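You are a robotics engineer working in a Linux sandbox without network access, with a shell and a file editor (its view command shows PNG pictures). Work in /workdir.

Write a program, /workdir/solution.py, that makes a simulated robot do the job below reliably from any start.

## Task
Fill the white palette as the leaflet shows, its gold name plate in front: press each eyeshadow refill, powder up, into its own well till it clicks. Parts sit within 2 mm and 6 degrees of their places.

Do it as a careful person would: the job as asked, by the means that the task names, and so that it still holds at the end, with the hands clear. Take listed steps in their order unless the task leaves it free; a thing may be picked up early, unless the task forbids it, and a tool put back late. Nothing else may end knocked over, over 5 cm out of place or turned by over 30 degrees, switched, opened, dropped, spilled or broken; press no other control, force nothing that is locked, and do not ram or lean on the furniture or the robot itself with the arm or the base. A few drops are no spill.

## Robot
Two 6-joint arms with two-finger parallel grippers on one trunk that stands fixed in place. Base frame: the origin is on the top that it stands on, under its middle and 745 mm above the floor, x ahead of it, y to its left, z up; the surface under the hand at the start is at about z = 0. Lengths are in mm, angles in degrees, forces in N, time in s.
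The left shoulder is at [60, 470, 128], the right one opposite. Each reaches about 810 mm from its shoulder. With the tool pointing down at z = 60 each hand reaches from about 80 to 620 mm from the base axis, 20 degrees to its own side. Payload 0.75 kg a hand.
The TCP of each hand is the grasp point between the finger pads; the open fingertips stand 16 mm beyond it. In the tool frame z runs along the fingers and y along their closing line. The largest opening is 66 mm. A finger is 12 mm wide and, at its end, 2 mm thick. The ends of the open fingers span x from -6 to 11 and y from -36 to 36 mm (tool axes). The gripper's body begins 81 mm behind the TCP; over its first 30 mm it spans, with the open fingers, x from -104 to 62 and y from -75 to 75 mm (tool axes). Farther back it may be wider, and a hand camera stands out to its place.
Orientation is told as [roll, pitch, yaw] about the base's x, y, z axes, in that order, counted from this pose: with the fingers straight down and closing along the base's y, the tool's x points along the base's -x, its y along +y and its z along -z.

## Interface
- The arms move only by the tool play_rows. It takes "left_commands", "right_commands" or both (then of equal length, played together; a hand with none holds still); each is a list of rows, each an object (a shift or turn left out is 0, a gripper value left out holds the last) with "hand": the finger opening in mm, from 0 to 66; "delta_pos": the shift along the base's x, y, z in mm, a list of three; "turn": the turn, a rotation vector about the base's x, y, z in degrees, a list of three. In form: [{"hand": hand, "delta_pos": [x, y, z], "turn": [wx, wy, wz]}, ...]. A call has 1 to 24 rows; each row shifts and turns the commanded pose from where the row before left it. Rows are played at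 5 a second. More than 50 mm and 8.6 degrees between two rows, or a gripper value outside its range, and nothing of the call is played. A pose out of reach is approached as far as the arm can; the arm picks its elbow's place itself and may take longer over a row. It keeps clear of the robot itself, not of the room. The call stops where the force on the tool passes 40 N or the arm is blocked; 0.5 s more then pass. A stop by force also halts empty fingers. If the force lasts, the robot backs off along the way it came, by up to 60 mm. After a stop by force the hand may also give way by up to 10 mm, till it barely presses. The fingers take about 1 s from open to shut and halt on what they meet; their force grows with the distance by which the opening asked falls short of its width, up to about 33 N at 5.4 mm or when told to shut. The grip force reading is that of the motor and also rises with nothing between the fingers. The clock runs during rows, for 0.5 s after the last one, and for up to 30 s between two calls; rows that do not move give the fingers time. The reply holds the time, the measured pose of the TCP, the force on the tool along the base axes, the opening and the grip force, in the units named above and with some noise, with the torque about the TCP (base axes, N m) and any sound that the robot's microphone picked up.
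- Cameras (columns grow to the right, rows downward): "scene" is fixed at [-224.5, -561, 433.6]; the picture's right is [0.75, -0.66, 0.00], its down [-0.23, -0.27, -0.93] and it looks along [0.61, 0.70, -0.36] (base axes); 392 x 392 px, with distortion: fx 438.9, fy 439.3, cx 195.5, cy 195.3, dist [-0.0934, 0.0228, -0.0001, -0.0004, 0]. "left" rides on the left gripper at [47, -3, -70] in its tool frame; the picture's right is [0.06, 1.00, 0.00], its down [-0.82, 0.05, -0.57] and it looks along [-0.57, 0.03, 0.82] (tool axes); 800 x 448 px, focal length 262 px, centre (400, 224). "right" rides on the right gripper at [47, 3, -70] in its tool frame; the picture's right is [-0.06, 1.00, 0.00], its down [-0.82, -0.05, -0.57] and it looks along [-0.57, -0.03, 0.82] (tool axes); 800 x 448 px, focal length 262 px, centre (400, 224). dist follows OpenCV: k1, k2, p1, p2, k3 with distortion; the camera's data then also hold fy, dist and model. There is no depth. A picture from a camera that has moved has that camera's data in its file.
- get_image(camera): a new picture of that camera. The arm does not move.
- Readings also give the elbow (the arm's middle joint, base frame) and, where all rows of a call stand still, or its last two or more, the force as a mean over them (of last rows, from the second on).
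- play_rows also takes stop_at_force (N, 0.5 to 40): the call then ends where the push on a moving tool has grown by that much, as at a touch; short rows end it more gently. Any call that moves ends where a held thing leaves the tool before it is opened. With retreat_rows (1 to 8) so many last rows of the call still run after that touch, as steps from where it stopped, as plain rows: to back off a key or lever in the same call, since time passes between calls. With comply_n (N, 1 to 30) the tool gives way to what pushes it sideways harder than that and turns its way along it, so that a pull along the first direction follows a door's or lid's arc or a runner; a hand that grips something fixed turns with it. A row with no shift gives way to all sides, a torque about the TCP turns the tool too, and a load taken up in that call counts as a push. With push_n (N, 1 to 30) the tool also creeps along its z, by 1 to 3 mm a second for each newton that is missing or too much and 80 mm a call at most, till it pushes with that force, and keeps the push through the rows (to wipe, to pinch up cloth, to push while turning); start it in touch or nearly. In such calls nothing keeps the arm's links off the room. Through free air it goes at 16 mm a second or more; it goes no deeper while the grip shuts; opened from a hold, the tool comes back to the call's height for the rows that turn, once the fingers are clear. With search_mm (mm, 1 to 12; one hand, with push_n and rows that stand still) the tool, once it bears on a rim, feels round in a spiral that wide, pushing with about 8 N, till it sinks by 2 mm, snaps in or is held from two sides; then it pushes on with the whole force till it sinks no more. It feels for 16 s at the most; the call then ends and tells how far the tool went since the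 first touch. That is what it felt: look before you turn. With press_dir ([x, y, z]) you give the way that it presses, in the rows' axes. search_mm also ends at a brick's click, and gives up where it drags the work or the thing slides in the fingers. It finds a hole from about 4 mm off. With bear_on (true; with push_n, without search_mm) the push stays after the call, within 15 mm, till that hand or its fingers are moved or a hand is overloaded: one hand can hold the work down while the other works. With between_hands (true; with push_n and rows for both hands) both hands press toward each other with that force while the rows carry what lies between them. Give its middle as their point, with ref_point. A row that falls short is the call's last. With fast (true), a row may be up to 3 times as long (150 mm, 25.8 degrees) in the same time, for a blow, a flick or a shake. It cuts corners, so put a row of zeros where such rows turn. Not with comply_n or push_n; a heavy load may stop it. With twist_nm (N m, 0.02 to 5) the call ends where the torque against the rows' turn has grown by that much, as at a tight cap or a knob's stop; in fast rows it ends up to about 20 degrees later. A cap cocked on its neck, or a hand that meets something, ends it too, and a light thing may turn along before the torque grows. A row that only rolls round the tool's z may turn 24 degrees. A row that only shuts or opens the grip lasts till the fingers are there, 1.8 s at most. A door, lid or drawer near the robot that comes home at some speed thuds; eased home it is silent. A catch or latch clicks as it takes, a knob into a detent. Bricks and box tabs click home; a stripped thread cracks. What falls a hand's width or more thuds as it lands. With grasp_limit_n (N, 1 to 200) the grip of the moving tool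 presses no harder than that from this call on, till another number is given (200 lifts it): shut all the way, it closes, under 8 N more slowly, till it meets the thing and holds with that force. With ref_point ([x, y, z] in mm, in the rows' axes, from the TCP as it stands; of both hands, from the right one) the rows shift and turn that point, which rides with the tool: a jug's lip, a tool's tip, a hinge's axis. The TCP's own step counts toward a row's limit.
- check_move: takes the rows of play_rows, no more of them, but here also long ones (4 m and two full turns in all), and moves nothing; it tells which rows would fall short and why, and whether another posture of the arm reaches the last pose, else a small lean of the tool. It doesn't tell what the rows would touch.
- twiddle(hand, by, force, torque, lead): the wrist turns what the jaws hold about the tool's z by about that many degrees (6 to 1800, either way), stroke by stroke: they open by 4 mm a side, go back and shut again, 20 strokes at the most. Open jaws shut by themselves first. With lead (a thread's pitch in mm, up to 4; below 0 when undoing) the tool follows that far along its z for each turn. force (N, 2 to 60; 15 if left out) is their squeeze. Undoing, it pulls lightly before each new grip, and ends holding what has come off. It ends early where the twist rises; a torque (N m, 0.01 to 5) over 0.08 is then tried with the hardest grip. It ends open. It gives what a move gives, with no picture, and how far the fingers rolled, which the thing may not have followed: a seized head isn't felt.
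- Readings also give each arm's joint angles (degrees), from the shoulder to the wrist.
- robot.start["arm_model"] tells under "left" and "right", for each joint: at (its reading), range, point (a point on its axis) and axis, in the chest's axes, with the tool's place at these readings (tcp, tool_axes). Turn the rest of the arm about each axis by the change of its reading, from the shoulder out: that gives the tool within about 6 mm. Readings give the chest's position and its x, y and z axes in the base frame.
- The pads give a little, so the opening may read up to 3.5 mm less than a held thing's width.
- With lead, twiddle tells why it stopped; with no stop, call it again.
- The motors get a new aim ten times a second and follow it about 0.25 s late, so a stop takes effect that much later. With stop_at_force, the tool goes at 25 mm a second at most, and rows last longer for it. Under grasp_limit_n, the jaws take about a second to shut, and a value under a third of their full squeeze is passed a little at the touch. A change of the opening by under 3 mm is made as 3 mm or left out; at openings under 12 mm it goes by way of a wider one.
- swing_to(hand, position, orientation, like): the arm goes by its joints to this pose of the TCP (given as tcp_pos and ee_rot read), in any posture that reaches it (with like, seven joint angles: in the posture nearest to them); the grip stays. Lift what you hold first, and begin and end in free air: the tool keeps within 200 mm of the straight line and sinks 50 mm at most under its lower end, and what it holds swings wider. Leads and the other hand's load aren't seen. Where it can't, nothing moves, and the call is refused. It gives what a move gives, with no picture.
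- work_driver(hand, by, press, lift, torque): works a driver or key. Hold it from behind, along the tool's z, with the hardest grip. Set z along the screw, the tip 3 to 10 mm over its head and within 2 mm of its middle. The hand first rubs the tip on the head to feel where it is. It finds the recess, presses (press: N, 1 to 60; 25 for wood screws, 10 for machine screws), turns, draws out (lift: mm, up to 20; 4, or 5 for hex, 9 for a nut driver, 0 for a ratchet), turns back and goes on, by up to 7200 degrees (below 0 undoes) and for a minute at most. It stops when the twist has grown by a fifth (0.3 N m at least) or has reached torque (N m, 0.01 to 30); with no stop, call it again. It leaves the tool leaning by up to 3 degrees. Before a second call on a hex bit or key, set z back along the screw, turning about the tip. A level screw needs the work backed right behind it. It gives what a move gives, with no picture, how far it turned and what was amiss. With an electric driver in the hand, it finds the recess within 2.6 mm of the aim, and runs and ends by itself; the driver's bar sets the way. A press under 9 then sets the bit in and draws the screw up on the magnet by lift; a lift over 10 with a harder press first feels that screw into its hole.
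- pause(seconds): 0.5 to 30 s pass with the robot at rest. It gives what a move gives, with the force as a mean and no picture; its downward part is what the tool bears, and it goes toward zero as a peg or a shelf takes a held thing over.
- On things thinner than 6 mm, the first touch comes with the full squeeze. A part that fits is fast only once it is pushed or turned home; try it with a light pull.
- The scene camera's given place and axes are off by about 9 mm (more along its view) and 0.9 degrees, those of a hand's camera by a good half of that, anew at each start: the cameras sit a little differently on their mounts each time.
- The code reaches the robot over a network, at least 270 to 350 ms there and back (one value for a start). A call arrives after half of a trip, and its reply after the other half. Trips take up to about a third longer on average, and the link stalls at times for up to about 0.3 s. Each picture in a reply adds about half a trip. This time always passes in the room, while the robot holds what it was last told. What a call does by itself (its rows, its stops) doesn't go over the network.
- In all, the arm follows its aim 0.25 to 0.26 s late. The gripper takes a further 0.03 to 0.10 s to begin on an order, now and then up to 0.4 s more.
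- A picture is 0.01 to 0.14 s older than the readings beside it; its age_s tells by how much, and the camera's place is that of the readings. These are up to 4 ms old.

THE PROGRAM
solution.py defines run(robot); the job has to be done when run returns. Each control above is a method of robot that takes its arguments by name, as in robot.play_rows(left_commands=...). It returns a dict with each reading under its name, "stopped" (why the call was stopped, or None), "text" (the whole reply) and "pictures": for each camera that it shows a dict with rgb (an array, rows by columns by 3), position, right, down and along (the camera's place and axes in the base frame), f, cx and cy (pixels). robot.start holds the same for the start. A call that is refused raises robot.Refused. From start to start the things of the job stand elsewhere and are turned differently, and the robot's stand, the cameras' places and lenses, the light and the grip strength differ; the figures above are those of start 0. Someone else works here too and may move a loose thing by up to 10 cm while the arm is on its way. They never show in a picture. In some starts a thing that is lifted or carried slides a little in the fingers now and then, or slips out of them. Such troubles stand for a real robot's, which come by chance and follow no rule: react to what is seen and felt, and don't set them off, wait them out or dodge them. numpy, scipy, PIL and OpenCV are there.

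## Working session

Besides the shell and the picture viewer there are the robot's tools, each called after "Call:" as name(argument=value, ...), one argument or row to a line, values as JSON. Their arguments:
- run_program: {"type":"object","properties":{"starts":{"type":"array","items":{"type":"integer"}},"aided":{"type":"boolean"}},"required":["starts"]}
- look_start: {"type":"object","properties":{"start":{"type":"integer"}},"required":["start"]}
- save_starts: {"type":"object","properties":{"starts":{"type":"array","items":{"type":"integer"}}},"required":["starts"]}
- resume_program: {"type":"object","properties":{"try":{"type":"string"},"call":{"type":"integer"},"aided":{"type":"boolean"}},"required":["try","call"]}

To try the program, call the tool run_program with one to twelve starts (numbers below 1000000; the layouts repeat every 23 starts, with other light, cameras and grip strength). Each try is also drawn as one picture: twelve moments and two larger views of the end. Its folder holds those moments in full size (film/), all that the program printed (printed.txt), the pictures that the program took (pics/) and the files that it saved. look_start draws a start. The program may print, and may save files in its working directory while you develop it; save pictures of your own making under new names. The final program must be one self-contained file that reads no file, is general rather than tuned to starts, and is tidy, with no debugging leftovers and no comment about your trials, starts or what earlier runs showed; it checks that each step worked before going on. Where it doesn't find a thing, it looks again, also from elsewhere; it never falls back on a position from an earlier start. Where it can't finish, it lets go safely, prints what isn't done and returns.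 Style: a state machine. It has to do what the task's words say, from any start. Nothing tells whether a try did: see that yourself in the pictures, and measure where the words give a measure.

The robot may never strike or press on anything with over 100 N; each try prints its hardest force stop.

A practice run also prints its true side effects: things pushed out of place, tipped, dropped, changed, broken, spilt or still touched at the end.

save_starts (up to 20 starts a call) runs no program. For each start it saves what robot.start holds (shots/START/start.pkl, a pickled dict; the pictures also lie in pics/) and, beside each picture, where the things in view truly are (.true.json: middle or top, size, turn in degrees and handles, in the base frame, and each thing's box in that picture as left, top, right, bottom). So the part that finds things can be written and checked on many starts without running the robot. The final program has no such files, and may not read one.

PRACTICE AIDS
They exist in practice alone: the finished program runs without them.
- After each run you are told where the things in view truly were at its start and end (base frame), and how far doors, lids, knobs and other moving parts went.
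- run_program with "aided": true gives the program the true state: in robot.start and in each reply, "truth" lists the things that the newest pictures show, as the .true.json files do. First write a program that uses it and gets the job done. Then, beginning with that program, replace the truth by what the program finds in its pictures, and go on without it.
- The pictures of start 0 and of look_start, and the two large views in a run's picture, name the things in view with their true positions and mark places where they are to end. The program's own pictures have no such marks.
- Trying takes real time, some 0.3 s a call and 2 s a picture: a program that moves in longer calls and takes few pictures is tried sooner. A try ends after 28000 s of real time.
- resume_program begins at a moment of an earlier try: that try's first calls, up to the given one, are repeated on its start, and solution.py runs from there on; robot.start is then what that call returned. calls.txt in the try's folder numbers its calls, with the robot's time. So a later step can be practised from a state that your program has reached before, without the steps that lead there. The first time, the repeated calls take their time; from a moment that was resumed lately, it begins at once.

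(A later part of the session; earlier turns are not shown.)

```bash
cd /workdir; cat dev/refill.py dev/arm.py dev/exp4.py
```

```text
# ---------------------------------------------------------------- finding the refills

def refill_edges(T):
    """The powder's outline, and the body's outline as the camera sees it from where it is."""
    eye, body = inv(T)[:3, 3], Edges()
    for d, e in zip(SIDES, np.roll(SIDES, -1, 0)):
        if eye @ d > 24:
            foot = 14.75 * d - [0, 0, 12.5]
            body += line(foot - 12.5 * e, foot + 12.5 * e, d, 1.2)
        if (eye @ d > 15) != (eye @ e > 15):
            corner = 14.8 * (d + e)
            body += line(corner - [0, 0, 3.5], corner - [0, 0, 11.5], e if eye @ d > 15 else d, 1.0)
    return rectangle(np.zeros(3), (POWDER_HALF, POWDER_HALF), 1.2, 1.5), body


def search_refill(view, guesses, radius):
    """Of the guesses (camera frame), each slid about in its own plane, the one where a plain square shows best."""
    scale = view.f / guesses[0][2, 3]
    gx, gy = (cv2.Sobel(blur(view.soft, 0.8), -1, *d) / 8 for d in ((1, 0), (0, 1)))
    tensor = blur(np.dstack([(gx * gx).sum(2), (gx * gy).sum(2), (gy * gy).sum(2)]), max(0.6, 0.4 * scale))
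    span = np.arange(-radius, radius + 0.1, 0.75)
    shifts = grid(span, span, [0]).reshape(-1, 3)
    rim = rectangle(np.zeros(3), (13.7, 13.7), 4, 2)
    inner = rim.points * (1 - max(2.0, 3.5 / scale) / 13.7)
    found = []
    for T in guesses:
        n = rim.frame(view, T)[2]
        across = np.c_[n[:, 0] ** 2, 2 * n[:, 0] * n[:, 1], n[:, 1] ** 2]
        edge, plain = (abs((sample(tensor, view.project(T, P + shifts[:, None])) * across).sum(2)) ** 0.25
                       for P in (rim.points, inner))
        sides = (edge - plain).reshape(len(shifts), 4, -1).mean(2)
        score = sides.mean(1) + sides.min(1)
        found.append((score.max(), T @ pose(t=shifts[score.argmax()])))
    return max(found, key=lambda f: f[0])


def fit_refill(view, T, slack, prior=None, whole=True):
    """Refines a refill's pose in the camera. Returns it and the share of the powder's outline that fits."""
    prior = T if prior is None else prior
    for reach in np.maximum(2, np.round(np.array([3, 2.5, 2, 1.6]) * view.f / T[2, 3]) / 2):
        powder, body = refill_edges(T)
        parts = [(powder, True)] + [(body, False)] * (whole and len(body) > 0)
        points = np.vstack([edges.points for edges, _ in parts])
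        found = [find_edges(view, view.soft, edges, T, reach, 0.12, first) for edges, first in parts]
        seen, n, ok = (np.concatenate(a) for a in zip(*found))
        ok &= view.shows(seen, view.hidden)
        T, miss = fit_pose(view, T, points[ok], seen[ok], n[ok], max(0.8, reach / 2.5), prior, slack)
    good = np.zeros(len(points))
    good[ok] = miss < max(1.0, 0.5 * view.f / T[2, 3])
    return T, good[:len(powder)].mean()


# ---------------------------------------------------------------- the arms

class Trouble(Exception):
    """A step did not go as it should."""


class Kinematics:
    JOINTS = [0, 1, 3, 4, 5, 6]  # the third of the seven readings is fixed

    def __init__(self, start, side):
        model = {key: np.array(value) for key, value in start['arm_model'][side].items()}
        chest = pose(np.array(start['chest axes']).T, start['chest position'])
        self.at = model['at'][self.JOINTS]
        self.limits = model['range'][self.JOINTS]
        self.points = apply(chest, model['point'][self.JOINTS])
        self.axes = unit(model['axis'][self.JOINTS]) @ chest[:3, :3].T
        self.tool = chest @ pose(Rotation.from_matrix(model['tool_axes'].T).as_matrix(), model['tcp'])

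    def forward(self, q):
        """The tool's pose and its Jacobian."""
        T, axes, points = np.eye(4), [], []
        for axis, point, R in zip(self.axes, self.points, turn(self.axes * (q - self.at)[:, None])):
            axes.append(T[:3, :3] @ axis)
            points.append(apply(T, point))
            T = T @ pose(R, point - R @ point)
        T = T @ self.tool
        return T, np.vstack([np.radians(np.cross(axes, T[:3, 3] - points)).T, np.transpose(axes)])

    def inverse(self, goal, q):
        """The joint angles near q that reach the goal, or None."""
        q = np.array(q, float)
        for _ in range(25):
            T, J = self.forward(q)
            error = difference(goal, T)
            if abs(error).max() < 2e-3:
                return q
            step = np.linalg.solve(J.T @ J + 1e-4 * np.eye(6), J.T @ error)
            q += step * min(1, 20 / abs(step).max())
        return None


class Arm:
    """One arm with its camera. Poses in and out are true ones: the readings as corrected by what the camera saw.

    Friction lets each joint trail its aim by up to BAND, so every move aims that far beyond its goal.
    """
    BAND = np.array([0.17, 1.4, 0.32, 0.22, 0.3, 0.25])

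    def __init__(self, robot, side):
        self.robot, self.side = robot, side
        self.sign = 1 if side == 'left' else -1
        self.model = Kinematics(robot.start, side)
        self.twist, self.shift = np.eye(3), np.zeros(3)
        self.heard = ''
        self.take(robot.start)
        self.aim = self.q
        self.nominal = inv(View(robot.start['pictures'][side]).read) @ self.read
        self.tool = self.nominal

    def take(self, reply):
        read = {key[len(self.side) + 1:]: value for key, value in reply.items() if key.startswith(self.side)}
        self.read = pose(Rotation.from_euler('xyz', read['ee_rot'], degrees=True).as_matrix() @ DOWN, read['tcp_pos'])
        angles = np.array(read['joint angles'])[Kinematics.JOINTS]
        self.q = self.model.inverse(self.read, angles)
        if self.q is None:
            self.q = angles
        self.opening = read['opening']
        self.force = np.array(read['wrist_force'])
        self.listen(reply)

    def listen(self, reply):
        self.heard += ''.join(text for text in reply.get('text', '').splitlines() if text.startswith('heard'))

    def corrected(self, read):
        return pose(self.twist @ read[:3, :3], read[:3, 3] + self.shift)

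    def as_read(self, T):
        return pose(self.twist.T @ T[:3, :3], T[:3, 3] - self.shift)

    @property
    def now(self):
        return self.corrected(self.read)

    def look(self):
        reply = self.robot.get_image(camera=self.side)
        self.listen(reply)
        view = View(reply['pictures'][self.side])
        view.hide_fingers(self.tool, self.opening)
        return self.place(view)

    def place(self, view):
        view.hand = self.corrected(view.read @ self.nominal)
        view.cam = view.hand @ inv(self.tool)
        return view

    def level(self, view, palette):
        """Corrects tilt and height by the palette (camera frame), which lies flat. Returns its pose."""
        self.twist = turn(np.degrees(np.cross((view.cam @ palette)[:3, 2], [0, 0, 1]))) @ self.twist
        self.shift[2] += PALETTE_TOP - (self.place(view).cam @ palette)[2, 3]
        return self.place(view).cam @ palette

    def solve(self, goal, q):
        """The joint angles for a pose that is well within reach, or None."""
        q = self.model.inverse(self.as_read(goal), q)
        if q is None or q[2] < 16 or (q < self.model.limits[:, 0] + 3).any() or (q > self.model.limits[:, 1] - 3).any():
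            return None
        return q

    def play(self, aims, way, opening=None, wait=0, free=True, **options):
        """Plays one row for each aim. After a free move, where the joints came to rest tells what they aim at."""
        poses = [self.model.forward(aim)[0] for aim in (self.aim, *aims)]
        steps = [difference(b, a) for a, b in zip(poses, poses[1:])]
        rows = [{'delta_pos': step[:3].tolist(), 'turn': step[3:].tolist()} for step in steps] + [{}] * wait
        if opening is not None:
            rows[0] = {**rows[0], 'hand': float(opening)}
        before = self.q
        reply = self.robot.play_rows(**{self.side + '_commands': rows}, **options)
        self.take(reply)
        self.aim = aims[-1] if len(aims) else self.aim
        if 'now the measured one' in reply['text']:
            self.aim = self.q
        elif free:
            slid = (self.q - before) * way > 0.15
            self.aim = np.where(slid, self.q + way * self.BAND, np.clip(self.aim, self.q - self.BAND, self.q + self.BAND))
        self.stopped = reply['stopped']
        if self.stopped:
            raise Trouble(f'the {self.side} arm {self.stopped}')

    def path(self, goals, step):
        """The joint angles along straight lines through the goals."""
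        T, path = self.now, [self.q]
        for goal in goals:
            d = difference(goal, T)
            count = int(np.ceil(max(norm(d[:3]) / step, norm(d[3:]) / min(6, step / 2), 1e-6)))
            for part in np.arange(1, count + 1) / count:
                q = self.solve(pose(turn(d[3:] * part) @ T[:3, :3], T[:3, 3] + d[:3] * part), path[-1])
                if q is None:
                    raise Trouble(f'the {self.side} arm cannot reach {goal[:3, 3].round()}')
                path.append(q)
            T = goal

    def move(self, *goals, step=22.0, opening=None, down=False):
        """Moves through the goals. With down, the hand is meant to bear on something and the shoulder keeps leaning."""
        path = self.path(goals, step)
        ways = np.clip(np.diff(path, axis=0) / 0.15, -1, 1)
        if down:
            ways[:, 1] = 1
        aims = np.r_[path[:1] + ways[:1] * self.BAND, path[1:] + ways * self.BAND]
        for k in range(0, len(aims), 24):
            self.play(aims[k:k + 24], ways[min(k + 22, len(ways) - 1)], opening, free=not down)

    def trim(self, goal):
        """A small correction with as few joints as will do, and never the shoulder, which sticks the most."""
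        weights = np.array([1, 1, 0.7, 0.5, 0.5, 1])
        error = difference(self.as_read(goal), self.read) * weights
        J = self.model.forward(self.q)[1] * weights[:, None]
        price = np.array([0.1, 0, 0.15, 0.07, 0.07, 0.04])
        steps = []
        for use in itertools.product((0, 1), (0,), (0, 1), (0, 1), (0, 1), (0, 1)):
            steps.append(np.linalg.lstsq(J * use, error, rcond=1e-6)[0] * use)
        step = min(steps, key=lambda s: np.sum((J @ s - error) ** 2) + price @ (s != 0))
        self.play([self.q + step + np.sign(step) * self.BAND], np.sign(step))

    def settle(self, goal, across, height, yaw, tries=8):
        """Corrects until the tool is that near to the goal. Returns whether it got there."""
        for k in range(tries + 1):
            error = abs(difference(goal, self.now))
            if norm(error[:2]) < across and error[2] < height and error[5] < yaw:
                return True
            if k < tries and error[:3].max() > 4:
                self.move(goal, step=4)
            elif k < tries:
                self.trim(goal)
        return False

    def grip(self, opening):
        self.play([], np.zeros(6), opening, wait=3, free=False)


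def hand_at(point, yaw, lean=0.0):
    """The tool's pose with its fingertips at the point, leaning toward its camera's side."""
    R = yawed(yaw) @ turn([0, -lean, 0]) @ DOWN
    return pose(R, np.asarray(point, float) - R @ TIP)

import pickle
np.set_printoptions(precision=2,suppress=True,linewidth=200)
def run(robot):
    views=[]
    try: job(robot,views)
    finally: pickle.dump(views,open('log.pkl','wb'))
def job(robot,views):
    s=robot.start; tr={t['name'].split()[0]:t for t in s['truth']}
    y0=tr['grey']['centre'][1]
    side,other,sg=('right','left',-1) if y0<=10 else ('left','right',1)
    L=Arm(robot,other); A=Arm(robot,side)
    L.move(hand_at([280,-sg*350,200],0))
    A.tool,qual=find_fingers(View(s['pictures'][side]),A.nominal,66); print(side,'fingers',qual)
    TP=pose(yawed(tr['white']['yaw']),[*tr['white']['centre'][:2],25]); filled=[]
    def truth(name):
        return [t for t in robot.get_image(camera='scene')['truth'] if t['name'].startswith(name)][0]
    def see(tag,P=None,held=None):
        v=A.look()
        if P is not None:
            keep=v.hidden.copy()
            if held is not None: v.hide_refill(v.hidden,A.tool@held)
            T=find_palette(v,filled,P); 
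            v.hidden=keep
            if T is None or abs(wrap(yaw_of(v.cam@T)-yaw_of(P)))>20: print('PALETTE LOST')
            else: P=A.level(v,T)
            print(tag,'pal',P[:3,3],round(yaw_of(P),2),turn_of(A.twist),A.shift)
        views.append((tag,v.image.astype(np.uint8),v.read,v.cam,A.tool,A.opening,None,P,held))
        return v,P
    A.move(hand_at([TP[0,3]-60,y0+sg*60,130],0)); v,P=see('survey',TP)
    A.shift[:2]+=TP[:2,3]-P[:2,3]; P=TP
    plan={'right':(('gold',0),('purple',3),('brown',6),('cream',1)),'left':(('pink',2),('teal',5),('black',8),('red',1),('orange',4))}[side]
    for i,(name,k) in enumerate(plan):
        print('=====',name,k)
        t=truth(name); c=np.array(t['centre'],float); c[2]=22
        A.move(raised(A.now,30),hand_at(c+[0,0,60],wrap(t['yaw'],90)),opening=44)
        t=truth(name); c[:2]=t['centre'][:2]; R=pose(yawed(wrap(t['yaw'],90)),c)
        def loc(tag,R,radius):
            v,_=see(tag+' '+name)
            sc,T=search_refill(v,[inv(v.cam)@R@pose(yawed(a)) for a in (-6,-3,0,3,6)],radius); T,q=fit_refill(v,T,[5,5,.3,.2,.2,5]); R=v.cam@T
            print(tag,R[:3,3],round(yaw_of(R),2),round(sc,2),q); return v,R
        A.move(hand_at(c+[0,0,25],yaw_of(R))); v,R=loc('hover',R,10)
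        G=hand_at(R[:3,3]-[0,0,5],yaw_of(R))
        A.move(raised(G,12),step=6); print('  e',difference(raised(G,12),A.now))
        A.move(G,step=5); print('  e',difference(G,A.now)); print(A.settle(G,1.0,1.0,0.7),difference(G,A.now))
        A.grip(0); print(A.opening,difference(G,A.now))
        v,R=loc('grip',R,5); held=inv(A.now)@R; print('held',held[:3,3],turn_of(held[:3,:3]@DOWN))
        b=wrap(yaw_of(P),90); sy=1 if i%2 else -1
        def goal(off,depth,tilt):
            # lowest corner (near, side sy) at off from the well's corner
            W=pose(yawed(wrap(yaw_of(P),90)),apply(P,WELLS[k]))
            corner=np.array([-15,15*sy,-13.]); Rr=turn([-sy*tilt,-tilt,0])
            at=np.array([-15.4+off,sy*(15.4-off),-depth])
            return W@pose(Rr,at-Rr@corner)@inv(held)
        def state(tag):
            nonlocal P
            v,P=see(tag+' '+name,P,held)
            T,q=fit_refill(v,A.tool@held,[1,.5,.5,.5,1,1],whole=tag in('over','near'))
            W=pose(yawed(wrap(yaw_of(P),90)),apply(P,WELLS[k])); X=inv(W)@A.now@held
            print('   V',tag,'centre',apply(X,[0,0,-13]),'rot',turn_of(X[:3,:3]),'slid',difference(inv(A.tool)@T,held),q)
        def rd(tag):
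            W=pose(yawed(wrap(yaw_of(P),90)),apply(P,WELLS[k])); X=inv(W)@A.now@held
            c=apply(X,[-15,15*sy,-13])-[-15.4,15.4*sy,0]; c[1]*=-sy
            print('   ',tag,'corner',c,'centre',apply(X,[0,0,-13]),'rot',turn_of(X[:3,:3]),A.force,A.heard); A.heard=''
            return apply(X,[0,0,-13])
        A.move(raised(A.now,40),goal(2,-30,6)); state('over')
        A.move(goal(2,-14,6),goal(2,-4,6),step=5); state('near')
        for att in range(3):
            print(A.settle(goal(1.8,-2.5,6),0.7,1.2,0.4)); rd('settled')
            A.move(goal(1.8,2,6),step=2); rd('dipped')
            A.move(goal(-0.8,2.5,6),step=2); rd('slid')
            A.move(goal(-1.5,6,5),step=2); c=rd('sunk')
            state('sunk')
            if c[2]<-1.8: break
            print('RETRY'); A.move(goal(1.8,-5,6),step=3); state('again')
        A.move(goal(0.4,8,0),step=2,down=True); rd('level')
        A.move(goal(0.4,11,0),step=2,down=True); rd('press')
        A.play([A.q],np.zeros(6),free=False,wait=1); A.grip(44)
        A.move(raised(A.now,35),step=8); filled.append(k); v,P=see('after '+name,P); print('   ',A.heard,truth(name),truth('white')['centre'])
    A.move(raised(A.now,40),hand_at([260,sg*200,150],0))
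```

```bash
cd /workdir; cat runs/014_start2/printed.txt | cut -c1-210
```

```text
right fingers 1.0
survey pal [289.15 -79.08  25.  ] -88.59 [-3.41  0.13  0.  ] [0.   0.   0.77]
===== gold 0
hover [ 250.03 -247.2    21.83] 0.5 0.53 0.825
  e [ 0.19  0.14  0.86  0.21 -0.15  0.  ]
  e [0.19 0.64 0.16 0.01 0.25 0.08]
True [0.19 0.64 0.16 0.01 0.25 0.08]
29.0 [0.39 1.04 0.76 0.01 0.16 0.19]
grip [ 249.97 -247.83   22.17] 0.29 0.68 0.725
held [2.91 0.41 9.9 ] [-0.09 -0.14  0.02]
over gold pal [301.43 -94.13  25.  ] -88.95 [-2.81  1.15  0.03] [  7.85 -10.92  -2.1 ]
   V over centre [-6.04  3.07 22.23] rot [ 6.11 -4.46 -0.98] slid [ 0.6  -0.36  0.53  0.59 -2.9  -0.64] 0.75
near gold pal [301.08 -94.41  25.  ] -88.97 [-2.69  1.26  0.03] [  7.85 -10.92  -2.27]
   V near centre [3.12 4.03 9.75] rot [ 6.46 -6.19 -0.17] slid [ 0.68 -0.37  0.33  0.51 -2.87 -0.44] 0.775
True
    settled corner [1.36 2.18 1.94] centre [0.84 1.55 5.13] rot [ 6.16 -6.09 -0.2 ] [5.7 5.9 1.5] 
    dipped corner [ 1.51  2.48 -0.54] centre [1.   1.85 2.63] rot [ 6.16 -5.99 -0.21] [-0.5  0.6  4.4] 
    slid corner [-0.13 -0.18  1.54] centre [-0.69 -0.78  4.83] rot [ 6.27 -6.38 -0.06] [ 9.7 10.7 -2.2] 
    sunk corner [-0.3  -0.82 -1.98] centre [-0.8  -1.38  0.8 ] rot [ 5.28 -5.37 -0.11] [-6.5 -8.2 10.3] 
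sunk gold pal [300.92 -94.04  25.  ] -88.97 [-2.77  1.18  0.03] [  7.85 -10.92  -1.52]
   V sunk centre [-0.61 -1.79  1.55] rot [ 5.19 -5.45 -0.1 ] slid [ 0.6  -0.33  0.43 -0.18  0.24 -0.47] 0.8
RETRY
again gold pal [301.52 -94.27  25.  ] -88.99 [-2.7   1.28  0.04] [  7.85 -10.92  -2.54]
   V again centre [-1.    1.04  4.46] rot [ 5.89 -5.62  0.27] slid [ 0.39 -0.32  0.67 -0.03  0.12 -0.17] 0.7625
True
    settled corner [1.35 1.85 2.35] centre [0.71 1.37 5.45] rot [ 5.79 -6.11  0.31] [-0.7 -1.4 -0.8] 
    dipped corner [ 1.34  1.74 -6.28] centre [ 0.7   1.29 -3.35] rot [ 5.6  -5.61  0.35] [1.5 1.2 4.7] 
    slid corner [0.8  0.22 2.72] centre [ 0.11 -0.3   6.18] rot [ 6.57 -6.72  0.31] [ 9.1 10.6 -1.2] 
    sunk corner [-0.75 -1.37 -3.61] centre [-1.34 -1.81 -0.97] rot [ 5.   -5.11  0.28] [-7.4 -7.2 11.3] 
sunk gold pal [301.04 -94.09  25.  ] -88.97 [-2.78  1.21  0.03] [  7.85 -10.92  -1.67]
   V sunk centre [-0.85 -2.05 -0.12] rot [ 4.92 -5.18  0.27] slid [-0.4  -0.28  0.21  0.23 -1.33 -0.38] 0.875
RETRY
again gold pal [301.24 -94.28  25.  ] -88.96 [-2.71  1.25  0.03] [  7.85 -10.92  -2.21]
   V again centre [-0.27 -0.21  3.47] rot [ 5.57 -5.55  0.12] slid [-0.54 -0.32  0.58  0.29 -0.91 -0.09] 0.8
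True
    settled corner [1.69 1.34 2.69] centre [1.13 0.8  5.67] rot [ 5.66 -5.76  0.04] [-3.  -4.9 -1. ] 
    dipped corner [ 2.29  1.81 -1.31] centre [1.71 1.27 1.78] rot [ 5.86 -5.96  0.07] [2.2 3.2 4.6] 
    slid corner [-0.24  0.11 -1.04] centre [-0.86 -0.44  2.3 ] rot [ 6.46 -6.36  0.14] [ 9.4 10.3 -1.5] 
    sunk corner [-1.59 -1.1  -3.66] centre [-2.14 -1.58 -1.04] rot [ 5.08 -4.95  0.14] [-6.2 -5.3  9.9] 
sunk gold pal [301.18 -94.    25.  ] -88.98 [-2.76  1.23  0.03] [  7.85 -10.92  -1.63]
   V sunk centre [-2.07 -1.87 -0.46] rot [ 5.03 -4.97  0.16] slid [-0.61 -0.34  0.5   0.1  -0.8  -0.15] 0.8125
RETRY
again gold pal [301.37 -94.22  25.  ] -88.97 [-2.75  1.27  0.03] [  7.85 -10.92  -2.48]
   V again centre [-0.34 -1.31  1.99] rot [ 5.24 -5.52  0.21] slid [-0.7  -0.37  0.7   0.14 -0.62 -0.28] 0.8375
    level corner [-0.05  0.05 -3.8 ] centre [-0.5  -0.3  -3.78] rot [-0.13 -0.21  0.21] [-11.6 -11.7  10.9] 
    press corner [ 0.62  1.76 -9.07] centre [ 0.19  1.39 -9.08] rot [-0.13 -0.12  0.11] [ 0.4  0.4 14.2] 
after gold pal [301.21 -93.39  25.  ] -88.57 [-2.98  0.94  0.02] [  7.85 -10.92  -0.87]
     {'name': 'gold eyeshadow refill', 'centre': [351.0, -135.0, 26.0], 'size': [30.0, 30.0, 13.0], 'yaw': -90.0, 'tilt': 0, 'foot_top_z': [19.0, 32.0]} [297.0, -89.0, 17.0]
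===== purple 3
hover [ 250.26 -317.67   21.72] 0.59 0.72 0.925
  e [-0.29  0.28  0.49  0.07 -0.07 -0.06]
  e [ 0.61  1.08 -0.61  0.07 -0.07  0.04]
True [-0.29 -0.02  0.09 -0.33  0.34  0.22]
29.0 [-0.09 -0.02  0.29 -0.53  0.44  0.21]
grip [ 251.38 -317.08   20.81] 0.26 0.8 0.65
held [ 2.26  0.44 11.61] [0.51 0.14 0.11]
over purple pal [298.41 -91.43  25.  ] -88.33 [-2.95  0.06  0.  ] [  7.85 -10.92   0.34]
   V over centre [ 4.57 -5.43 27.14] rot [-6.55 -6.72 -0.32] slid [ 0.68 -0.23 -0.4  -0.13 -3.71  0.27] 0.85
near purple pal [298.54 -91.54  25.  ] -88.42 [-2.93  0.11  0.  ] [  7.85 -10.92   0.36]
   V near centre [ 2.86 -0.53  8.63] rot [-5.99 -6.28  0.3 ] slid [ 0.63 -0.28  0.11 -0.   -1.99  0.3 ] 0.9
True
    settled corner [1.17 1.65 2.05] centre [ 0.61 -1.09  5.12] rot [-5.81 -5.98  0.01] [ 3.3  6.3 -1.3] 
    dipped corner [ 1.69  1.06 -2.15] centre [ 1.23 -0.4   0.92] rot [-5.79 -5.97  0.41] [0.6 1.  5.7] 
    slid corner [ 0.4   2.32 -2.31] centre [-0.16 -1.72  0.94] rot [-6.41 -6.08  0.08] [-1.7 -6.3 -1.3] 
    sunk corner [-0.03 -1.62 -3.  ] centre [-0.57  2.12 -0.31] rot [-4.92 -5.37 -0.05] [3.1 1.3 6.5] 
sunk purple pal [297.89 -89.92  25.  ] -88.81 [-2.98  0.22  0.01] [  7.85 -10.92   0.19]
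   V sunk centre [ 0.29  0.52 -0.47] rot [-4.95 -5.28  0.35] slid [ 0.78 -0.36 -0.19 -0.04 -1.25 -0.26] 0.9375
RETRY
again purple pal [297.73 -89.56  25.  ] -88.75 [-2.94  0.14  0.  ] [  7.85 -10.92  -0.04]
   V again centre [-1.04  1.36 11.7 ] rot [-5.03 -6.06 -0.11] slid [ 0.82 -0.32 -0.32  0.   -1.43 -0.35] 0.925
False
    settled corner [1.76 3.13 2.13] centre [ 1.21 -2.5   5.46] rot [-6.91 -5.87  0.08] [ 3.6  5.2 -0.8] 
    dipped corner [ 2.13  1.45 -2.48] centre [ 1.51 -0.92  0.73] rot [-6.03 -6.27 -0.17] [4.4 9.5 1. ] 
    slid corner [ 0.57  0.74 -2.61] centre [-0.07 -0.25  0.52] rot [-5.94 -6.07 -0.26] [-1.1 -6.2 -1. ] 
    sunk corner [ 0.39 -0.77 -2.59] centre [-0.08  1.33  0.09] rot [-5.02 -5.26  0.18] [2.2 1.1 5.7] 
sunk purple pal [297.39 -89.16  25.  ] -89.0 [-2.95  0.2   0.01] [  7.85 -10.92   0.  ]
   V sunk centre [0.42 0.96 0.14] rot [-5.02 -5.21  0.44] slid [ 0.76 -0.34 -0.15  0.08 -1.24 -0.15] 0.9125
RETRY
again purple pal [297.06 -89.11  25.  ] -88.94 [-2.93  0.12  0.  ] [  7.85 -10.92  -0.35]
   V again centre [-0.71  1.39 11.19] rot [-5.13 -6.09 -0.33] slid [ 0.8  -0.34 -0.23 -0.12 -1.16 -0.44] 0.95
False
    settled corner [1.54 2.76 0.84] centre [ 0.98 -2.17  4.04] rot [-6.81 -5.49 -0.02] [ 5.1  8.6 -0.3] 
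    dipped corner [ 1.99  1.48 -0.07] centre [ 1.41 -0.94  3.01] rot [-5.82 -5.99 -0.07] [ 6.6 12.5 -2.2] 
    slid corner [-0.15 -0.28 -1.77] centre [-0.76  0.8   1.31] rot [-5.82 -5.99 -0.17] [0.2 0.3 5.5] 
    sunk corner [ 0.63 -0.95 -2.36] centre [0.1  1.46 0.28] rot [-4.92 -5.19 -0.02] [ 2.1  2.  12.9] 
sunk purple pal [297.34 -88.79  25.  ] -89.05 [-3.    0.23  0.01] [  7.85 -10.92   0.7 ]
   V sunk centre [-0.15  1.13  1.33] rot [-4.98 -5.08  0.09] slid [ 0.64 -0.38 -0.17 -0.05 -0.2  -0.35] 0.975
RETRY
again purple pal [297.09 -88.9   25.  ] -88.98 [-2.94  0.13  0.  ] [  7.85 -10.92   0.02]
   V again centre [-1.24 -0.32  7.88] rot [-5.62 -6.08 -0.01] slid [ 0.7  -0.29 -0.45 -0.04  1.09 -0.26] 0.9375
    level corner [ 2.39  0.73 -6.14] centre [ 1.96 -0.35 -6.  ] rot [-0.14 -0.37 -0.09] [ 2.9  1.6 19.8] 
    press corner [ 2.51  0.54 -6.12] centre [ 2.08 -0.17 -6.09] rot [ 0.06 -0.17 -0.1 ] [-0.4 -3.9 20.6] 
after purple pal [299.08 -89.    25.  ] -89.23 [-3.08  0.79  0.02] [  7.85 -10.92  -1.02]
     {'name': 'purple eyeshadow refill', 'centre': [302.0, -133.0, 28.0], 'size': [30.0, 30.0, 13.0], 'yaw': -90.0, 'tilt': 15, 'foot_top_z': [18.0, 38.0]} [296.0, -87.0, 17.0]
===== brown 6
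hover [ 371.89 -249.25   21.42] 0.92 0.71 1.0
  e [ 0.24  0.02  0.14 -0.13 -0.45 -0.3 ]
  e [-0.06  1.02 -0.66 -0.03  0.08  0.27]
True [ 0.04  0.02  0.44 -0.04  0.57  0.15]
29.0 [ 0.54 -0.28  0.44 -0.14  0.48  0.25]
grip [ 371.39 -248.91   21.18] 1.68 0.95 0.9125
held [ 3.25  0.02 10.78] [ 0.03 -0.15 -1.01]
over brown pal [297.61 -87.92  25.  ] -89.24 [-2.97  0.53  0.01] [  7.85 -10.92  -1.91]
   V over centre [ 5.72 -1.29 32.22] rot [ 5.54 -6.77 -0.07] slid [-0.4   0.1   0.86 -0.05 -3.21  1.05] 0.875
near brown pal [297.84 -88.08  25.  ] -89.37 [-2.92  0.59  0.02] [  7.85 -10.92  -1.54]
   V near centre [2.02 1.54 8.11] rot [ 5.81 -6.01  0.1 ] slid [-0.08  0.09  0.51  0.15 -1.47  0.59] 0.8625
True
    settled corner [2.13 2.3  1.71] centre [1.58 1.71 4.93] rot [ 6.19 -6.14 -0.07] [ 5.5  8.7 -0.6] 
    dipped corner [ 1.88  2.02 -2.62] centre [1.33 1.43 0.52] rot [ 5.99 -6.04 -0.09] [1.1 0.3 4. ] 
    slid corner [0.7  0.72 3.23] centre [0.14 0.05 6.76] rot [ 6.97 -6.57 -0.19] [ 6.  10.9 -1.4] 
    sunk corner [-0.5  -0.91 -2.5 ] centre [-1.05 -1.41  0.2 ] rot [ 5.13 -5.19  0.08] [-4.6 -9.4 12. ] 
sunk brown pal [297.8  -87.77  25.  ] -89.43 [-3.01  0.53  0.01] [  7.85 -10.92  -1.39]
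   V sunk centre [-0.94 -1.8   0.34] rot [ 5.05 -5.24  0.15] slid [-0.63  0.18  0.13  0.71  4.18  0.61] 0.925
RETRY
again brown pal [297.76 -87.98  25.  ] -89.41 [-2.93  0.63  0.02] [  7.85 -10.92  -2.32]
   V again centre [-0.34  0.06  3.33] rot [ 5.59 -5.61 -0.31] slid [-0.54  0.18 -0.    0.48  4.25  0.5 ] 0.925
True
    settled corner [1.29 1.36 2.75] centre [0.66 0.89 5.72] rot [ 5.52 -5.85  0.31] [-3.7 -6.  -2.6] 
    dipped corner [ 2.74  3.21 -2.6 ] centre [2.12 2.72 0.42] rot [ 5.61 -5.96  0.22] [1.6 1.1 4.4] 
    slid corner [0.82 1.29 0.42] centre [0.16 0.75 3.86] rot [ 6.59 -6.58  0.24] [ 6.6 10.2 -1.8] 
    sunk corner [-0.29  0.6  -3.86] centre [-0.92  0.15 -0.97] rot [ 5.64 -5.44  0.37] [-3.  -5.9  9.8] 
sunk brown pal [297.78 -87.74  25.  ] -89.46 [-2.95  0.57  0.01] [  7.85 -10.92  -1.33]
   V sunk centre [-0.89 -0.12  0.01] rot [ 5.61 -5.49  0.42] slid [-0.81  0.2   0.07  0.73  5.5   0.84] 0.925
RETRY
again brown pal [297.77 -88.06  25.  ] -89.41 [-2.97  0.59  0.02] [  7.85 -10.92  -2.04]
   V again centre [-2.19 -3.29  4.49] rot [ 4.95 -5.36 -0.57] slid [ 0.18  0.16 -0.08  0.35  1.63  0.56] 0.9
True
    settled corner [1.55 1.99 2.54] centre [1.03 1.39 5.61] rot [ 5.75 -6.04 -0.17] [-3.5 -7.2 -1.8] 
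    dipped corner [ 1.36  2.95 -5.19] centre [ 0.86  2.35 -2.19] rot [ 5.66 -5.84 -0.19] [0.8 1.5 8.8] 
    slid corner [-0.45  1.1   1.78] centre [-1.07  0.54  5.14] rot [ 6.55 -6.33  0.11] [ 5.8 11.3 -1.8] 
    sunk corner [-2.45 -0.07 -3.82] centre [-3.19 -0.38 -1.09] rot [ 5.33 -5.13  0.82] [-5.2 -7.1 12.2] 
sunk brown pal [297.73 -88.27  25.  ] -89.45 [-2.99  0.57  0.01] [  7.85 -10.92  -1.53]
   V sunk centre [-3.1  -0.21 -0.59] rot [ 5.31 -5.14  0.87] slid [-0.88  0.16  0.12  0.54  5.32  0.7 ] 0.925
RETRY
again brown pal [297.67 -88.03  25.  ] -89.4 [-2.89  0.61  0.02] [  7.85 -10.92  -2.21]
   V again centre [-0.33 -1.65  4.73] rot [ 5.43 -5.72 -0.33] slid [-0.9   0.17  0.02  0.49  4.79  0.62] 0.8375
    level corner [ 0.73  0.76 -8.9 ] centre [ 0.35  0.34 -8.89] rot [-0.02 -0.07 -0.07] [ -6.2 -10.2   9.1] 
    press corner [ 0.93  0.96 -9.5 ] centre [ 0.55  0.54 -9.49] rot [-0.02 -0.07 -0.07] [-0.5 -3.  20.1] 
after brown pal [297.83 -87.49  25.  ] -89.47 [-3.06  0.49  0.01] [  7.85 -10.92  -1.14]
     {'name': 'brown eyeshadow refill', 'centre': [258.0, -132.0, 25.0], 'size': [30.0, 30.0, 13.0], 'yaw': -91.0, 'tilt': 0, 'foot_top_z': [18.0, 31.0]} [296.0, -87.0, 17.0]
===== cream 1
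hover [ 373.28 -320.63   21.07] 1.03 0.57 1.0
  e [ 1.43  0.64 -0.29 -0.25  0.08  0.4 ]
  e [-0.17  0.74 -0.39 -0.05  0.05 -0.1 ]
True [-0.17  0.74 -0.39 -0.05  0.05 -0.1 ]
29.0 [ 0.03  0.84  1.21  0.15 -0.14 -0.09]
grip [ 372.83 -321.4    20.81] 1.31 0.85 0.8625
held [ 3.6   0.11 10.05] [-0.06 -0.82 -0.19]
over cream pal [299.04 -90.43  25.  ] -88.77 [-2.94  0.03  0.  ] [  7.85 -10.92   0.65]
   V over centre [ 0.96 -2.25 26.93] rot [-6.93 -6.4  -0.64] slid [ 0.97 -0.13 -1.4   0.43 -4.84  0.19] 0.75
near cream pal [299.2  -90.24  25.  ] -88.89 [-2.95  0.21  0.01] [  7.85 -10.92   0.23]
   V near centre [1.82 0.81 8.68] rot [-6.   -6.04  0.13] slid [ 0.46 -0.02  0.09  0.   -3.3  -0.39] 0.775
True
    settled corner [1.31 1.81 1.42] centre [ 0.78 -1.21  4.58] rot [-6.1  -6.04  0.13] [ 6.2 10.4  0.9] 
    dipped corner [ 0.54  1.92 -0.01] centre [-0.01 -1.35  3.08] rot [-6.   -5.84  0.03] [0.8 3.1 4.8] 
    slid corner [-0.17  1.21 -3.3 ] centre [-0.76 -0.66 -0.11] rot [-6.31 -5.94 -0.08] [ -6.1 -11.3   0.6] 
    sunk corner [ 0.31  0.34 -6.16] centre [-0.23  0.17 -3.43] rot [-5.2  -5.24 -0.04] [6.1 8.6 1.9] 
sunk cream pal [299.16 -90.07  25.  ] -88.94 [-2.99  0.27  0.01] [  7.85 -10.92  -0.14]
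   V sunk centre [-0.21  0.02 -3.8 ] rot [-5.25 -5.18  0.  ] slid [-0.24 -0.01  0.38 -0.17  0.5  -0.09] 0.85
    level corner [ 1.78  0.18 -6.48] centre [ 1.3   0.14 -6.55] rot [ 0.37 -0.12 -0.3 ] [6.2 6.1 9.9] 
    press corner [ 1.74  0.18 -6.55] centre [ 1.26  0.14 -6.64] rot [ 0.37 -0.02 -0.31] [ 1.7 -0.2 10.9] 
after cream pal [300.73 -89.34  25.  ] -89.2 [-2.8   0.96  0.03] [  7.85 -10.92  -1.12]
     {'name': 'cream eyeshadow refill', 'centre': [349.0, -86.0, 25.0], 'size': [30.0, 30.0, 13.0], 'yaw': -90.0, 'tilt': 0, 'foot_top_z': [18.0, 31.0]} [296.0, -86.0, 17.0]
```

```bash
cd /workdir; cat runs/014_start16/printed.txt | cut -c1-190 | grep -v " pal " 
```

```text
left fingers 0.8275862068965517
===== pink 2
hover [248.73 268.71  21.47] -4.01 0.97 1.0
  e [-1.02 -0.04  0.43  0.04 -0.21  0.29]
  e [ 1.08 -0.24 -0.17  0.03 -0.21 -0.21]
True [-0.12  0.86  0.33  0.26  0.28 -0.21]
28.9 [-0.32  0.56  0.23  0.27  0.28 -0.11]
grip [248.73 269.03  21.28] -4.08 1.23 0.8375
held [ 3.64  0.91 10.94] [-0.2   0.34  0.18]
   V over centre [-5.15  0.52 24.68] rot [ 6.35 -5.61  3.84] slid [ 0.38 -0.02  0.06  0.3  -0.48  0.83] 0.8375
   V near centre [ 3.47 -1.46  8.69] rot [ 5.72 -6.21 -0.09] slid [ 0.35 -0.1   0.26  0.34  0.3   0.59] 0.875
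True
    settled corner [2.59 1.73 2.9 ] centre [1.93 1.24 6.12] rot [ 6.25 -6.08  0.34] [-3.   2.  -4.2] 
    dipped corner [1.76 0.17 0.06] centre [ 1.25 -0.43  3.07] rot [ 5.42 -6.11 -0.21] [ 4.6 -5.8  3.3] 
    slid corner [-0.25 -0.69 -0.09] centre [-0.81 -1.27  3.1 ] rot [ 5.92 -6.31 -0.07] [-1.   2.4  2.2] 
    sunk corner [-0.83 -0.41 -1.12] centre [-1.29 -0.98  1.47] rot [ 4.93 -5.01 -0.2 ] [-2.5  3.9 12.7] 
   V sunk centre [-1.48 -0.49  1.57] rot [ 4.98 -4.91 -0.19] slid [ 0.52 -0.04 -0.16  0.39  2.01  1.16] 0.85
RETRY
   V again centre [0.51 0.29 5.13] rot [ 5.78 -5.96  0.41] slid [ 0.51 -0.03 -0.16  0.43  2.    1.25] 0.85
True
    settled corner [2.45 1.89 2.9 ] centre [1.93 1.26 6.15] rot [ 6.13 -6.31 -0.24] [0.1 0.4 0. ] 
    dipped corner [ 1.6   0.26 -4.64] centre [ 0.99 -0.24 -1.55] rot [ 6.07 -5.78  0.22] [ 1.9 -1.4  4.9] 
    slid corner [-0.92 -2.09  1.25] centre [-1.49 -2.63  4.32] rot [ 5.55 -6.19  0.02] [ 7.4 -8.5 -4.4] 
    sunk corner [-0.04 -2.09 -2.12] centre [-0.52 -2.65  0.61] rot [ 5.05 -5.4  -0.16] [-0.3 -1.2 15.9] 
   V sunk centre [-0.63 -2.53  0.79] rot [ 5.08 -5.37 -0.11] slid [ 0.24 -0.08 -0.11  0.1   4.14  1.35] 0.8125
RETRY
   V again centre [0.62 2.63 4.77] rot [ 6.06 -5.92  0.04] slid [-0.4  -0.26  0.94  0.04  3.24  1.31] 0.8
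True
    settled corner [1.79 1.06 2.47] centre [1.24 0.49 5.54] rot [ 5.65 -6.12 -0.07] [-3.3  3.9 -1.8] 
    dipped corner [ 2.04  0.98 -5.01] centre [ 1.55  0.35 -1.94] rot [ 5.94 -5.84 -0.27] [ 1.  -0.3  4.8] 
    slid corner [-0.86  0.33 -1.77] centre [-1.43 -0.23  1.38] rot [ 6.26 -5.82  0.05] [ 2.6 -2.  -5.5] 
    sunk corner [ 0.   -2.73 -2.07] centre [-0.52 -3.22  0.51] rot [ 4.66 -5.22  0.02] [ 3.  -4.2 12.1] 
   V sunk centre [ 0.16 -3.76  0.59] rot [ 4.68 -5.14 -0.27] slid [-0.45 -0.3   1.05 -0.13  3.24  1.05] 0.7875
RETRY
   V again centre [ 1.18 -0.4   9.49] rot [ 5.24 -6.28  0.32] slid [-0.47 -0.28  1.03  0.08  3.41  1.27] 0.8
    level corner [ 0.32  0.65 -4.07] centre [-0.01  0.18 -4.04] rot [ 0.13 -0.01 -0.29] [ 0.3  0.2 16.5] 
    press corner [ 0.85  0.57 -5.81] centre [ 0.47  0.15 -5.75] rot [ 0.03 -0.2  -0.08] [ 0.4  1.2 18.1] 
     {'name': 'pink eyeshadow refill', 'centre': [350.0, 156.0, 28.0], 'size': [30.0, 30.0, 13.0], 'yaw': -91.0, 'tilt': 15, 'foot_top_z': [18.0, 38.0]} [296.0, 110.0, 17.0]
===== teal 5
hover [248.41 338.67  21.  ] -3.89 1.08 0.8125
  e [ 0.96  0.53 -0.65  0.27 -0.01  0.31]
  e [ 0.76  0.03  0.35  0.26 -0.01 -0.19]
True [ 0.76  0.03  0.35  0.26 -0.01 -0.19]
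28.9 [ 1.06 -0.67  1.35 -0.06 -0.19 -0.49]
grip [248.97 339.99  20.25] -4.48 1.35 0.8125
held [ 1.58  0.76 10.41] [-0.05 -0.55  1.09]
   V over centre [ 0.95  5.49 25.45] rot [-4.72 -5.6   0.47] slid [ 0.49 -0.03  0.09 -0.36 -2.76 -0.21] 0.7875
   V near centre [ 2.5  -4.41  9.65] rot [-6.54 -6.22 -0.1 ] slid [ 0.65  0.04 -0.19 -0.44 -2.31 -0.04] 0.8
True
    settled corner [2.12 1.21 2.97] centre [ 1.53 -0.66  6.14] rot [-6.04 -6.11 -0.07] [ 1.5 -4.1 -1.5] 
    dipped corner [ 2.95  2.49 -1.13] centre [ 2.35 -1.94  2.15] rot [-6.34 -6.22 -0.09] [ 2.8 -1.8  5.2] 
    slid corner [ 0.02 -0.43  2.  ] centre [-0.58  0.99  5.25] rot [-6.34 -6.12 -0.09] [  7.9 -11.   -2.2] 
    sunk corner [-0.91 -1.66 -2.27] centre [-1.36  2.27  0.51] rot [-5.34 -5.31  0.28] [-7.2  9.3 13.1] 
   V sunk centre [-0.89  2.74  0.67] rot [-5.28 -5.4   0.32] slid [ 0.85 -0.07 -0.63 -0.53 -0.66 -0.29] 0.8125
RETRY
   V again centre [-1.61  2.04  2.16] rot [-5.21 -5.5   0.23] slid [ 0.84 -0.07 -0.63 -0.53 -0.5  -0.21] 0.85
True
    settled corner [1.74 2.35 3.  ] centre [ 1.12 -1.85  6.08] rot [-5.83 -6.   -0.21] [-6.4  7.5 -2.2] 
    dipped corner [ 1.97  2.99 -4.77] centre [ 1.48 -2.36 -1.72] rot [-5.9  -5.82  0.29] [ 1.2 -2.7  5.4] 
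    slid corner [0.39 1.36 2.62] centre [-0.19 -0.76  6.02] rot [-6.6  -6.42  0.03] [  7.4 -10.1  -2. ] 
    sunk corner [-1.59 -0.83 -2.39] centre [-2.1   1.37  0.36] rot [-5.33 -5.2   0.03] [-6.6 10.5 14.5] 
   V sunk centre [-2.05  1.05  0.8 ] rot [-5.28 -5.22  0.05] slid [ 0.81 -0.07 -0.71 -0.55  0.26 -0.08] 0.8125
RETRY
   V again centre [-1.94  1.51  2.32] rot [-5.33 -5.27  0.04] slid [ 0.75 -0.08 -0.63 -0.55  0.23 -0.14] 0.8375
True
    settled corner [2.1  1.36 2.18] centre [ 1.54 -0.81  5.23] rot [-5.61 -6.08  0.  ] [-5.9  8.5 -3.3] 
    dipped corner [ 1.49  4.21 -2.98] centre [ 0.98 -3.59  0.15] rot [-6.2  -5.8   0.19] [ 2.  -2.   5.2] 
    slid corner [0.28 0.16 0.4 ] centre [-0.3   0.45  3.76] rot [-6.39 -6.5   0.05] [  8.5 -10.3  -1.8] 
    sunk corner [-1.22 -0.88 -2.7 ] centre [-1.8   1.37  0.12] rot [-5.44 -5.37 -0.16] [-7.1 10.4 13.2] 
   V sunk centre [-1.43  1.26  0.6 ] rot [-5.41 -5.4  -0.17] slid [ 0.7  -0.1  -0.55 -0.66  0.32 -0.19] 0.825
RETRY
   V again centre [-1.57  1.43  1.84] rot [-5.21 -5.06  0.05] slid [ 0.7  -0.1  -0.57 -0.65  0.4  -0.16] 0.8375
    level corner [ 0.12  0.06 -3.48] centre [-0.34  0.28 -3.43] rot [-0.23  0.04 -0.23] [-10.3  13.6  13.6] 
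    press corner [ 1.14  0.64 -4.67] centre [ 0.68 -0.3  -4.54] rot [-0.32 -0.16 -0.22] [-1.2  4.5 22. ] 
     {'name': 'teal eyeshadow refill', 'centre': [304.0, 155.0, 28.0], 'size': [30.0, 30.0, 13.0], 'yaw': -90.0, 'tilt': 15, 'foot_top_z': [18.0, 38.0]} [296.0, 109.0, 17.0]
===== black 8
hover [308.73 303.82  21.75] -4.64 1.68 1.0
  e [ 0.28 -0.57 -0.06  0.1  -0.03 -0.15]
  e [-0.22 -0.47  0.34  0.09 -0.13 -0.05]
True [-0.22 -0.47  0.34  0.09 -0.13 -0.05]
28.9 [ 0.08 -0.77  1.04 -0.01 -0.22 -0.05]
grip [308.86 305.4   21.12] -4.62 1.72 0.8375
held [ 3.01  0.83 10.6 ] [-0.1  -0.79  0.02]
   V over centre [ 1.39  8.55 27.63] rot [ 6.96 -6.52 -0.42] slid [ 0.04 -0.07  0.13 -0.25 -0.57  0.05] 0.8375
   V near centre [ 2.56 -1.64  8.85] rot [ 5.64 -6.06  0.18] slid [ 0.04 -0.11  0.2  -0.21 -0.47  0.02] 0.7875
True
    settled corner [2.27 1.96 3.49] centre [1.68 1.41 6.67] rot [ 6.13 -6.06  0.1 ] [ 5.  -9.3  0.9] 
    dipped corner [ 1.25  2.06 -2.45] centre [0.66 1.52 0.66] rot [ 5.83 -6.06  0.09] [ 1.8 -3.   5.9] 
    slid corner [ 0.44  1.42 -2.92] centre [-0.26  0.97  0.29] rot [ 6.36 -5.94  0.5 ] [-2.5 10.8 -0.5] 
    sunk corner [ 0.08 -0.94 -4.79] centre [-0.49 -1.4  -2.17] rot [ 4.94 -5.06  0.2 ] [ 5.7 -4.1  3.5] 
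   V sunk centre [ 0.09 -0.11 -2.2 ] rot [ 4.99 -5.04 -0.08] slid [ 0.49 -0.04 -0.55 -0.15  0.61 -0.05] 0.8
    level corner [-0.26 -0.59 -6.89] centre [-0.67 -0.98 -6.96] rot [0.   0.27 0.03] [ 3.7 -2.9 14.4] 
    press corner [-0.21 -0.81 -7.05] centre [-0.62 -1.2  -7.17] rot [-0.3   0.17  0.03] [ 0.9 -0.5 20. ] 
     {'name': 'black eyeshadow refill', 'centre': [257.0, 153.0, 25.0], 'size': [30.0, 30.0, 13.0], 'yaw': -89.0, 'tilt': 0, 'foot_top_z': [18.0, 31.0]} [296.0, 108.0, 17.0]
===== red 1
hover [371.02 254.32  22.43] -45.1 1.33 0.95
  e [ 0.54 -0.48  0.32  0.38  0.08  0.09]
  e [ 0.04  0.32 -0.38  0.3  -0.13  0.09]
True [ 0.04  0.32 -0.38  0.3  -0.13  0.09]
28.9 [ 0.34  0.22  0.82  0.16 -0.27 -0.21]
grip [371.98 255.24  22.01] -46.28 1.47 0.8625
held [ 3.07  1.8  10.6 ] [-0.39 -0.58  1.39]
   V over centre [-46.88  -4.03  27.28] rot [-4.65 -5.72  0.19] slid [-0.82 -1.13  1.17 -0.26 -0.73 -0.53] 0.75
   V near centre [47.61 -7.08  7.35] rot [-6.42 -6.    0.13] slid [-0.59 -1.04  0.79 -0.61 -0.08 -0.26] 0.7375
True
    settled corner [0.97 1.45 2.85] centre [ 0.49 -0.87  5.65] rot [-5.55 -5.18  0.19] [-2.6  3.5 -3.5] 
    dipped corner [4.66 2.32 0.05] centre [ 4.08 -1.74  3.34] rot [-6.12 -6.49  0.02] [ 5.7 -7.6  2.3] 
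    slid corner [ 0.58  1.14 -0.6 ] centre [-0.03 -0.58  2.74] rot [-6.43 -6.39 -0.09] [ 10.7 -12.5  -0.4] 
    sunk corner [ 0.04  0.76 -0.86] centre [-0.44 -0.14  2.14] rot [-5.82 -5.69  0.26] [-4.2  6.8 10.5] 
   V sunk centre [0.02 3.01 2.4 ] rot [-5.73 -5.74  0.32] slid [-0.14 -1.11  0.73  0.01 -1.62 -0.61] 0.75
RETRY
   V again centre [-2.52  3.42  4.14] rot [-5.14 -4.92  0.07] slid [ 0.04 -1.05  0.42  0.24 -1.3  -0.38] 0.7875
True
    settled corner [1.58 1.37 2.57] centre [ 0.99 -0.87  5.53] rot [-5.53 -5.82 -0.18] [-9.1 10.9 -2. ] 
    dipped corner [ 2.13  3.59 -2.99] centre [ 1.54 -3.05  0.13] rot [-6.02 -5.94 -0.1 ] [ 1.5 -2.9  7.8] 
    slid corner [-0.18 -0.2  -4.29] centre [-0.79  0.74 -1.07] rot [-6.21 -6.14 -0.12] [  9.7 -12.4  -1. ] 
    sunk corner [-1.62 -1.48 -7.06] centre [-2.14  1.98 -4.46] rot [-5.05 -4.91 -0.03] [-3.6  6.9  2.7] 
   V sunk centre [-0.77  0.67 -4.52] rot [-5.04 -4.93 -0.3 ] slid [ 0.   -1.07  0.49  0.07 -1.23 -0.46] 0.775
    level corner [-0.47 -1.23 -6.7 ] centre [-0.89  1.6  -6.76] rot [ 0.15  0.08 -0.1 ] [-7.4 11.6  7. ] 
    press corner [-0.5  -1.17 -6.74] centre [-0.93  1.54 -6.85] rot [ 0.25  0.19 -0.1 ] [-6.9 10.4 14.4] 
     {'name': 'red eyeshadow refill', 'centre': [348.0, 110.0, 25.0], 'size': [30.0, 30.0, 13.0], 'yaw': -89.0, 'tilt': 0, 'foot_top_z': [18.0, 31.0]} [294.0, 108.0, 17.0]
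===== orange 4
hover [384.49 322.69  21.83] -4.58 0.84 0.9
  e [-0.26 -1.19  1.55 -0.14 -0.22  0.01]
  e [ 0.54  0.81 -0.75  0.07 -0.14 -0.09]
True [ 0.54  0.81 -0.75  0.07 -0.14 -0.09]
28.9 [ 0.24  1.11 -0.15  0.08 -0.04 -0.09]
grip [385.45 322.52  20.8 ] -4.73 0.97 0.7625
held [ 2.07  1.05 12.17] [-0.22  0.19  0.24]
   V over centre [ 0.79  6.29 27.67] rot [ 6.93 -7.43  0.17] slid [ 0.47 -0.31 -0.15 -0.15  0.27 -0.23] 0.775
   V near centre [ 1.26 -0.25 10.02] rot [ 5.55 -6.2   0.13] slid [ 0.38 -0.23 -0.01 -0.62  0.48  0.36] 0.7875
True
    settled corner [1.14 1.47 3.17] centre [0.61 0.89 6.25] rot [ 6.13 -5.71 -0.07] [-0.8  0.2 -1.6] 
    dipped corner [ 2.9  -0.33  0.17] centre [ 2.35 -0.89  3.21] rot [ 5.33 -6.31 -0.07] [ 2.5 -4.3  4.7] 
    slid corner [ 0.3   2.25 -2.4 ] centre [-0.39  1.79  0.76] rot [ 6.26 -5.88  0.45] [-4.9 10.2 -0.2] 
    sunk corner [ 0.45  0.47 -3.32] centre [-0.1  -0.04 -0.49] rot [ 5.45 -5.4   0.08] [1.6 0.  6.4] 
   V sunk centre [ 0.2   0.03 -0.67] rot [ 5.48 -5.38  0.14] slid [ 0.68 -0.26 -0.36 -0.23  0.84  0.05] 0.8125
RETRY
   V again centre [-1.32 -2.04 10.15] rot [ 4.94 -5.87  0.01] slid [ 0.76 -0.28 -0.42 -0.26  0.99 -0.  ] 0.8
True
    settled corner [2.35 1.7  2.87] centre [1.8  1.12 5.98] rot [ 5.43 -6.48 -0.13] [-4.3  9.2 -3.9] 
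    dipped corner [ 1.57  2.63 -3.84] centre [ 1.06  2.   -0.68] rot [ 6.12 -5.99 -0.22] [-6.7 12.7  2.8] 
    slid corner [ 0.68  0.22 -1.66] centre [ 0.11 -0.35  1.52] rot [ 6.14 -6.07 -0.01] [-4.2 10.  -2.9] 
    sunk corner [ 0.75 -0.32 -2.13] centre [ 0.29 -0.93  0.67] rot [ 5.43 -5.29 -0.3 ] [ 1.1 -1.1 11.7] 
   V sunk centre [ 0.32 -0.7   0.71] rot [ 5.47 -5.33 -0.26] slid [ 1.1  -0.31 -0.37 -0.63 -0.12  0.59] 0.8375
RETRY
   V again centre [-1.01 -1.75  6.75] rot [ 4.97 -5.87  0.29] slid [ 0.65 -0.33 -0.35 -0.53  2.36  0.68] 0.7625
True
    settled corner [1.54 1.9  2.54] centre [0.91 1.42 5.57] rot [ 5.36 -6.27  0.23] [-2.1  4.8 -0.3] 
    dipped corner [ 0.91  2.85 -4.29] centre [ 0.39  2.25 -1.18] rot [ 6.13 -5.79 -0.15] [-8.1 13.2  3.6] 
    slid corner [ 0.94  0.42 -3.05] centre [ 0.38 -0.15  0.11] rot [ 5.94 -6.19 -0.04] [-3.7  9.1 -3.9] 
    sunk corner [ 0.7  -1.24 -3.09] centre [ 0.2  -1.79 -0.35] rot [ 5.14 -5.39 -0.13] [-0.1  2.2  5.5] 
   V sunk centre [ 0.39 -0.16 -0.37] rot [ 5.18 -5.4   0.03] slid [ 1.21 -0.28 -0.58 -0.55  0.57  0.84] 0.85
RETRY
   V again centre [-0.38 -1.93  9.24] rot [ 5.19 -5.86  0.39] slid [ 0.63 -0.34 -0.33 -0.52  2.33  0.7 ] 0.775
    level corner [ 0.83 -3.41 -2.24] centre [ 0.47 -3.85 -2.3 ] rot [-0.54 -0.29 -0.15] [ 0.8 -3.2 20.4] 
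    press corner [ 1.14 -3.79 -2.4 ] centre [ 0.81 -4.25 -2.51] rot [-1.04 -0.59 -0.26] [ 2.6 -6.  23.9] 
     {'name': 'orange eyeshadow refill', 'centre': [302.0, 102.0, 28.0], 'size': [30.0, 30.0, 13.0], 'yaw': -90.0, 'tilt': 16, 'foot_top_z': [18.0, 39.0]} [294.0, 105.0, 17.0]
```

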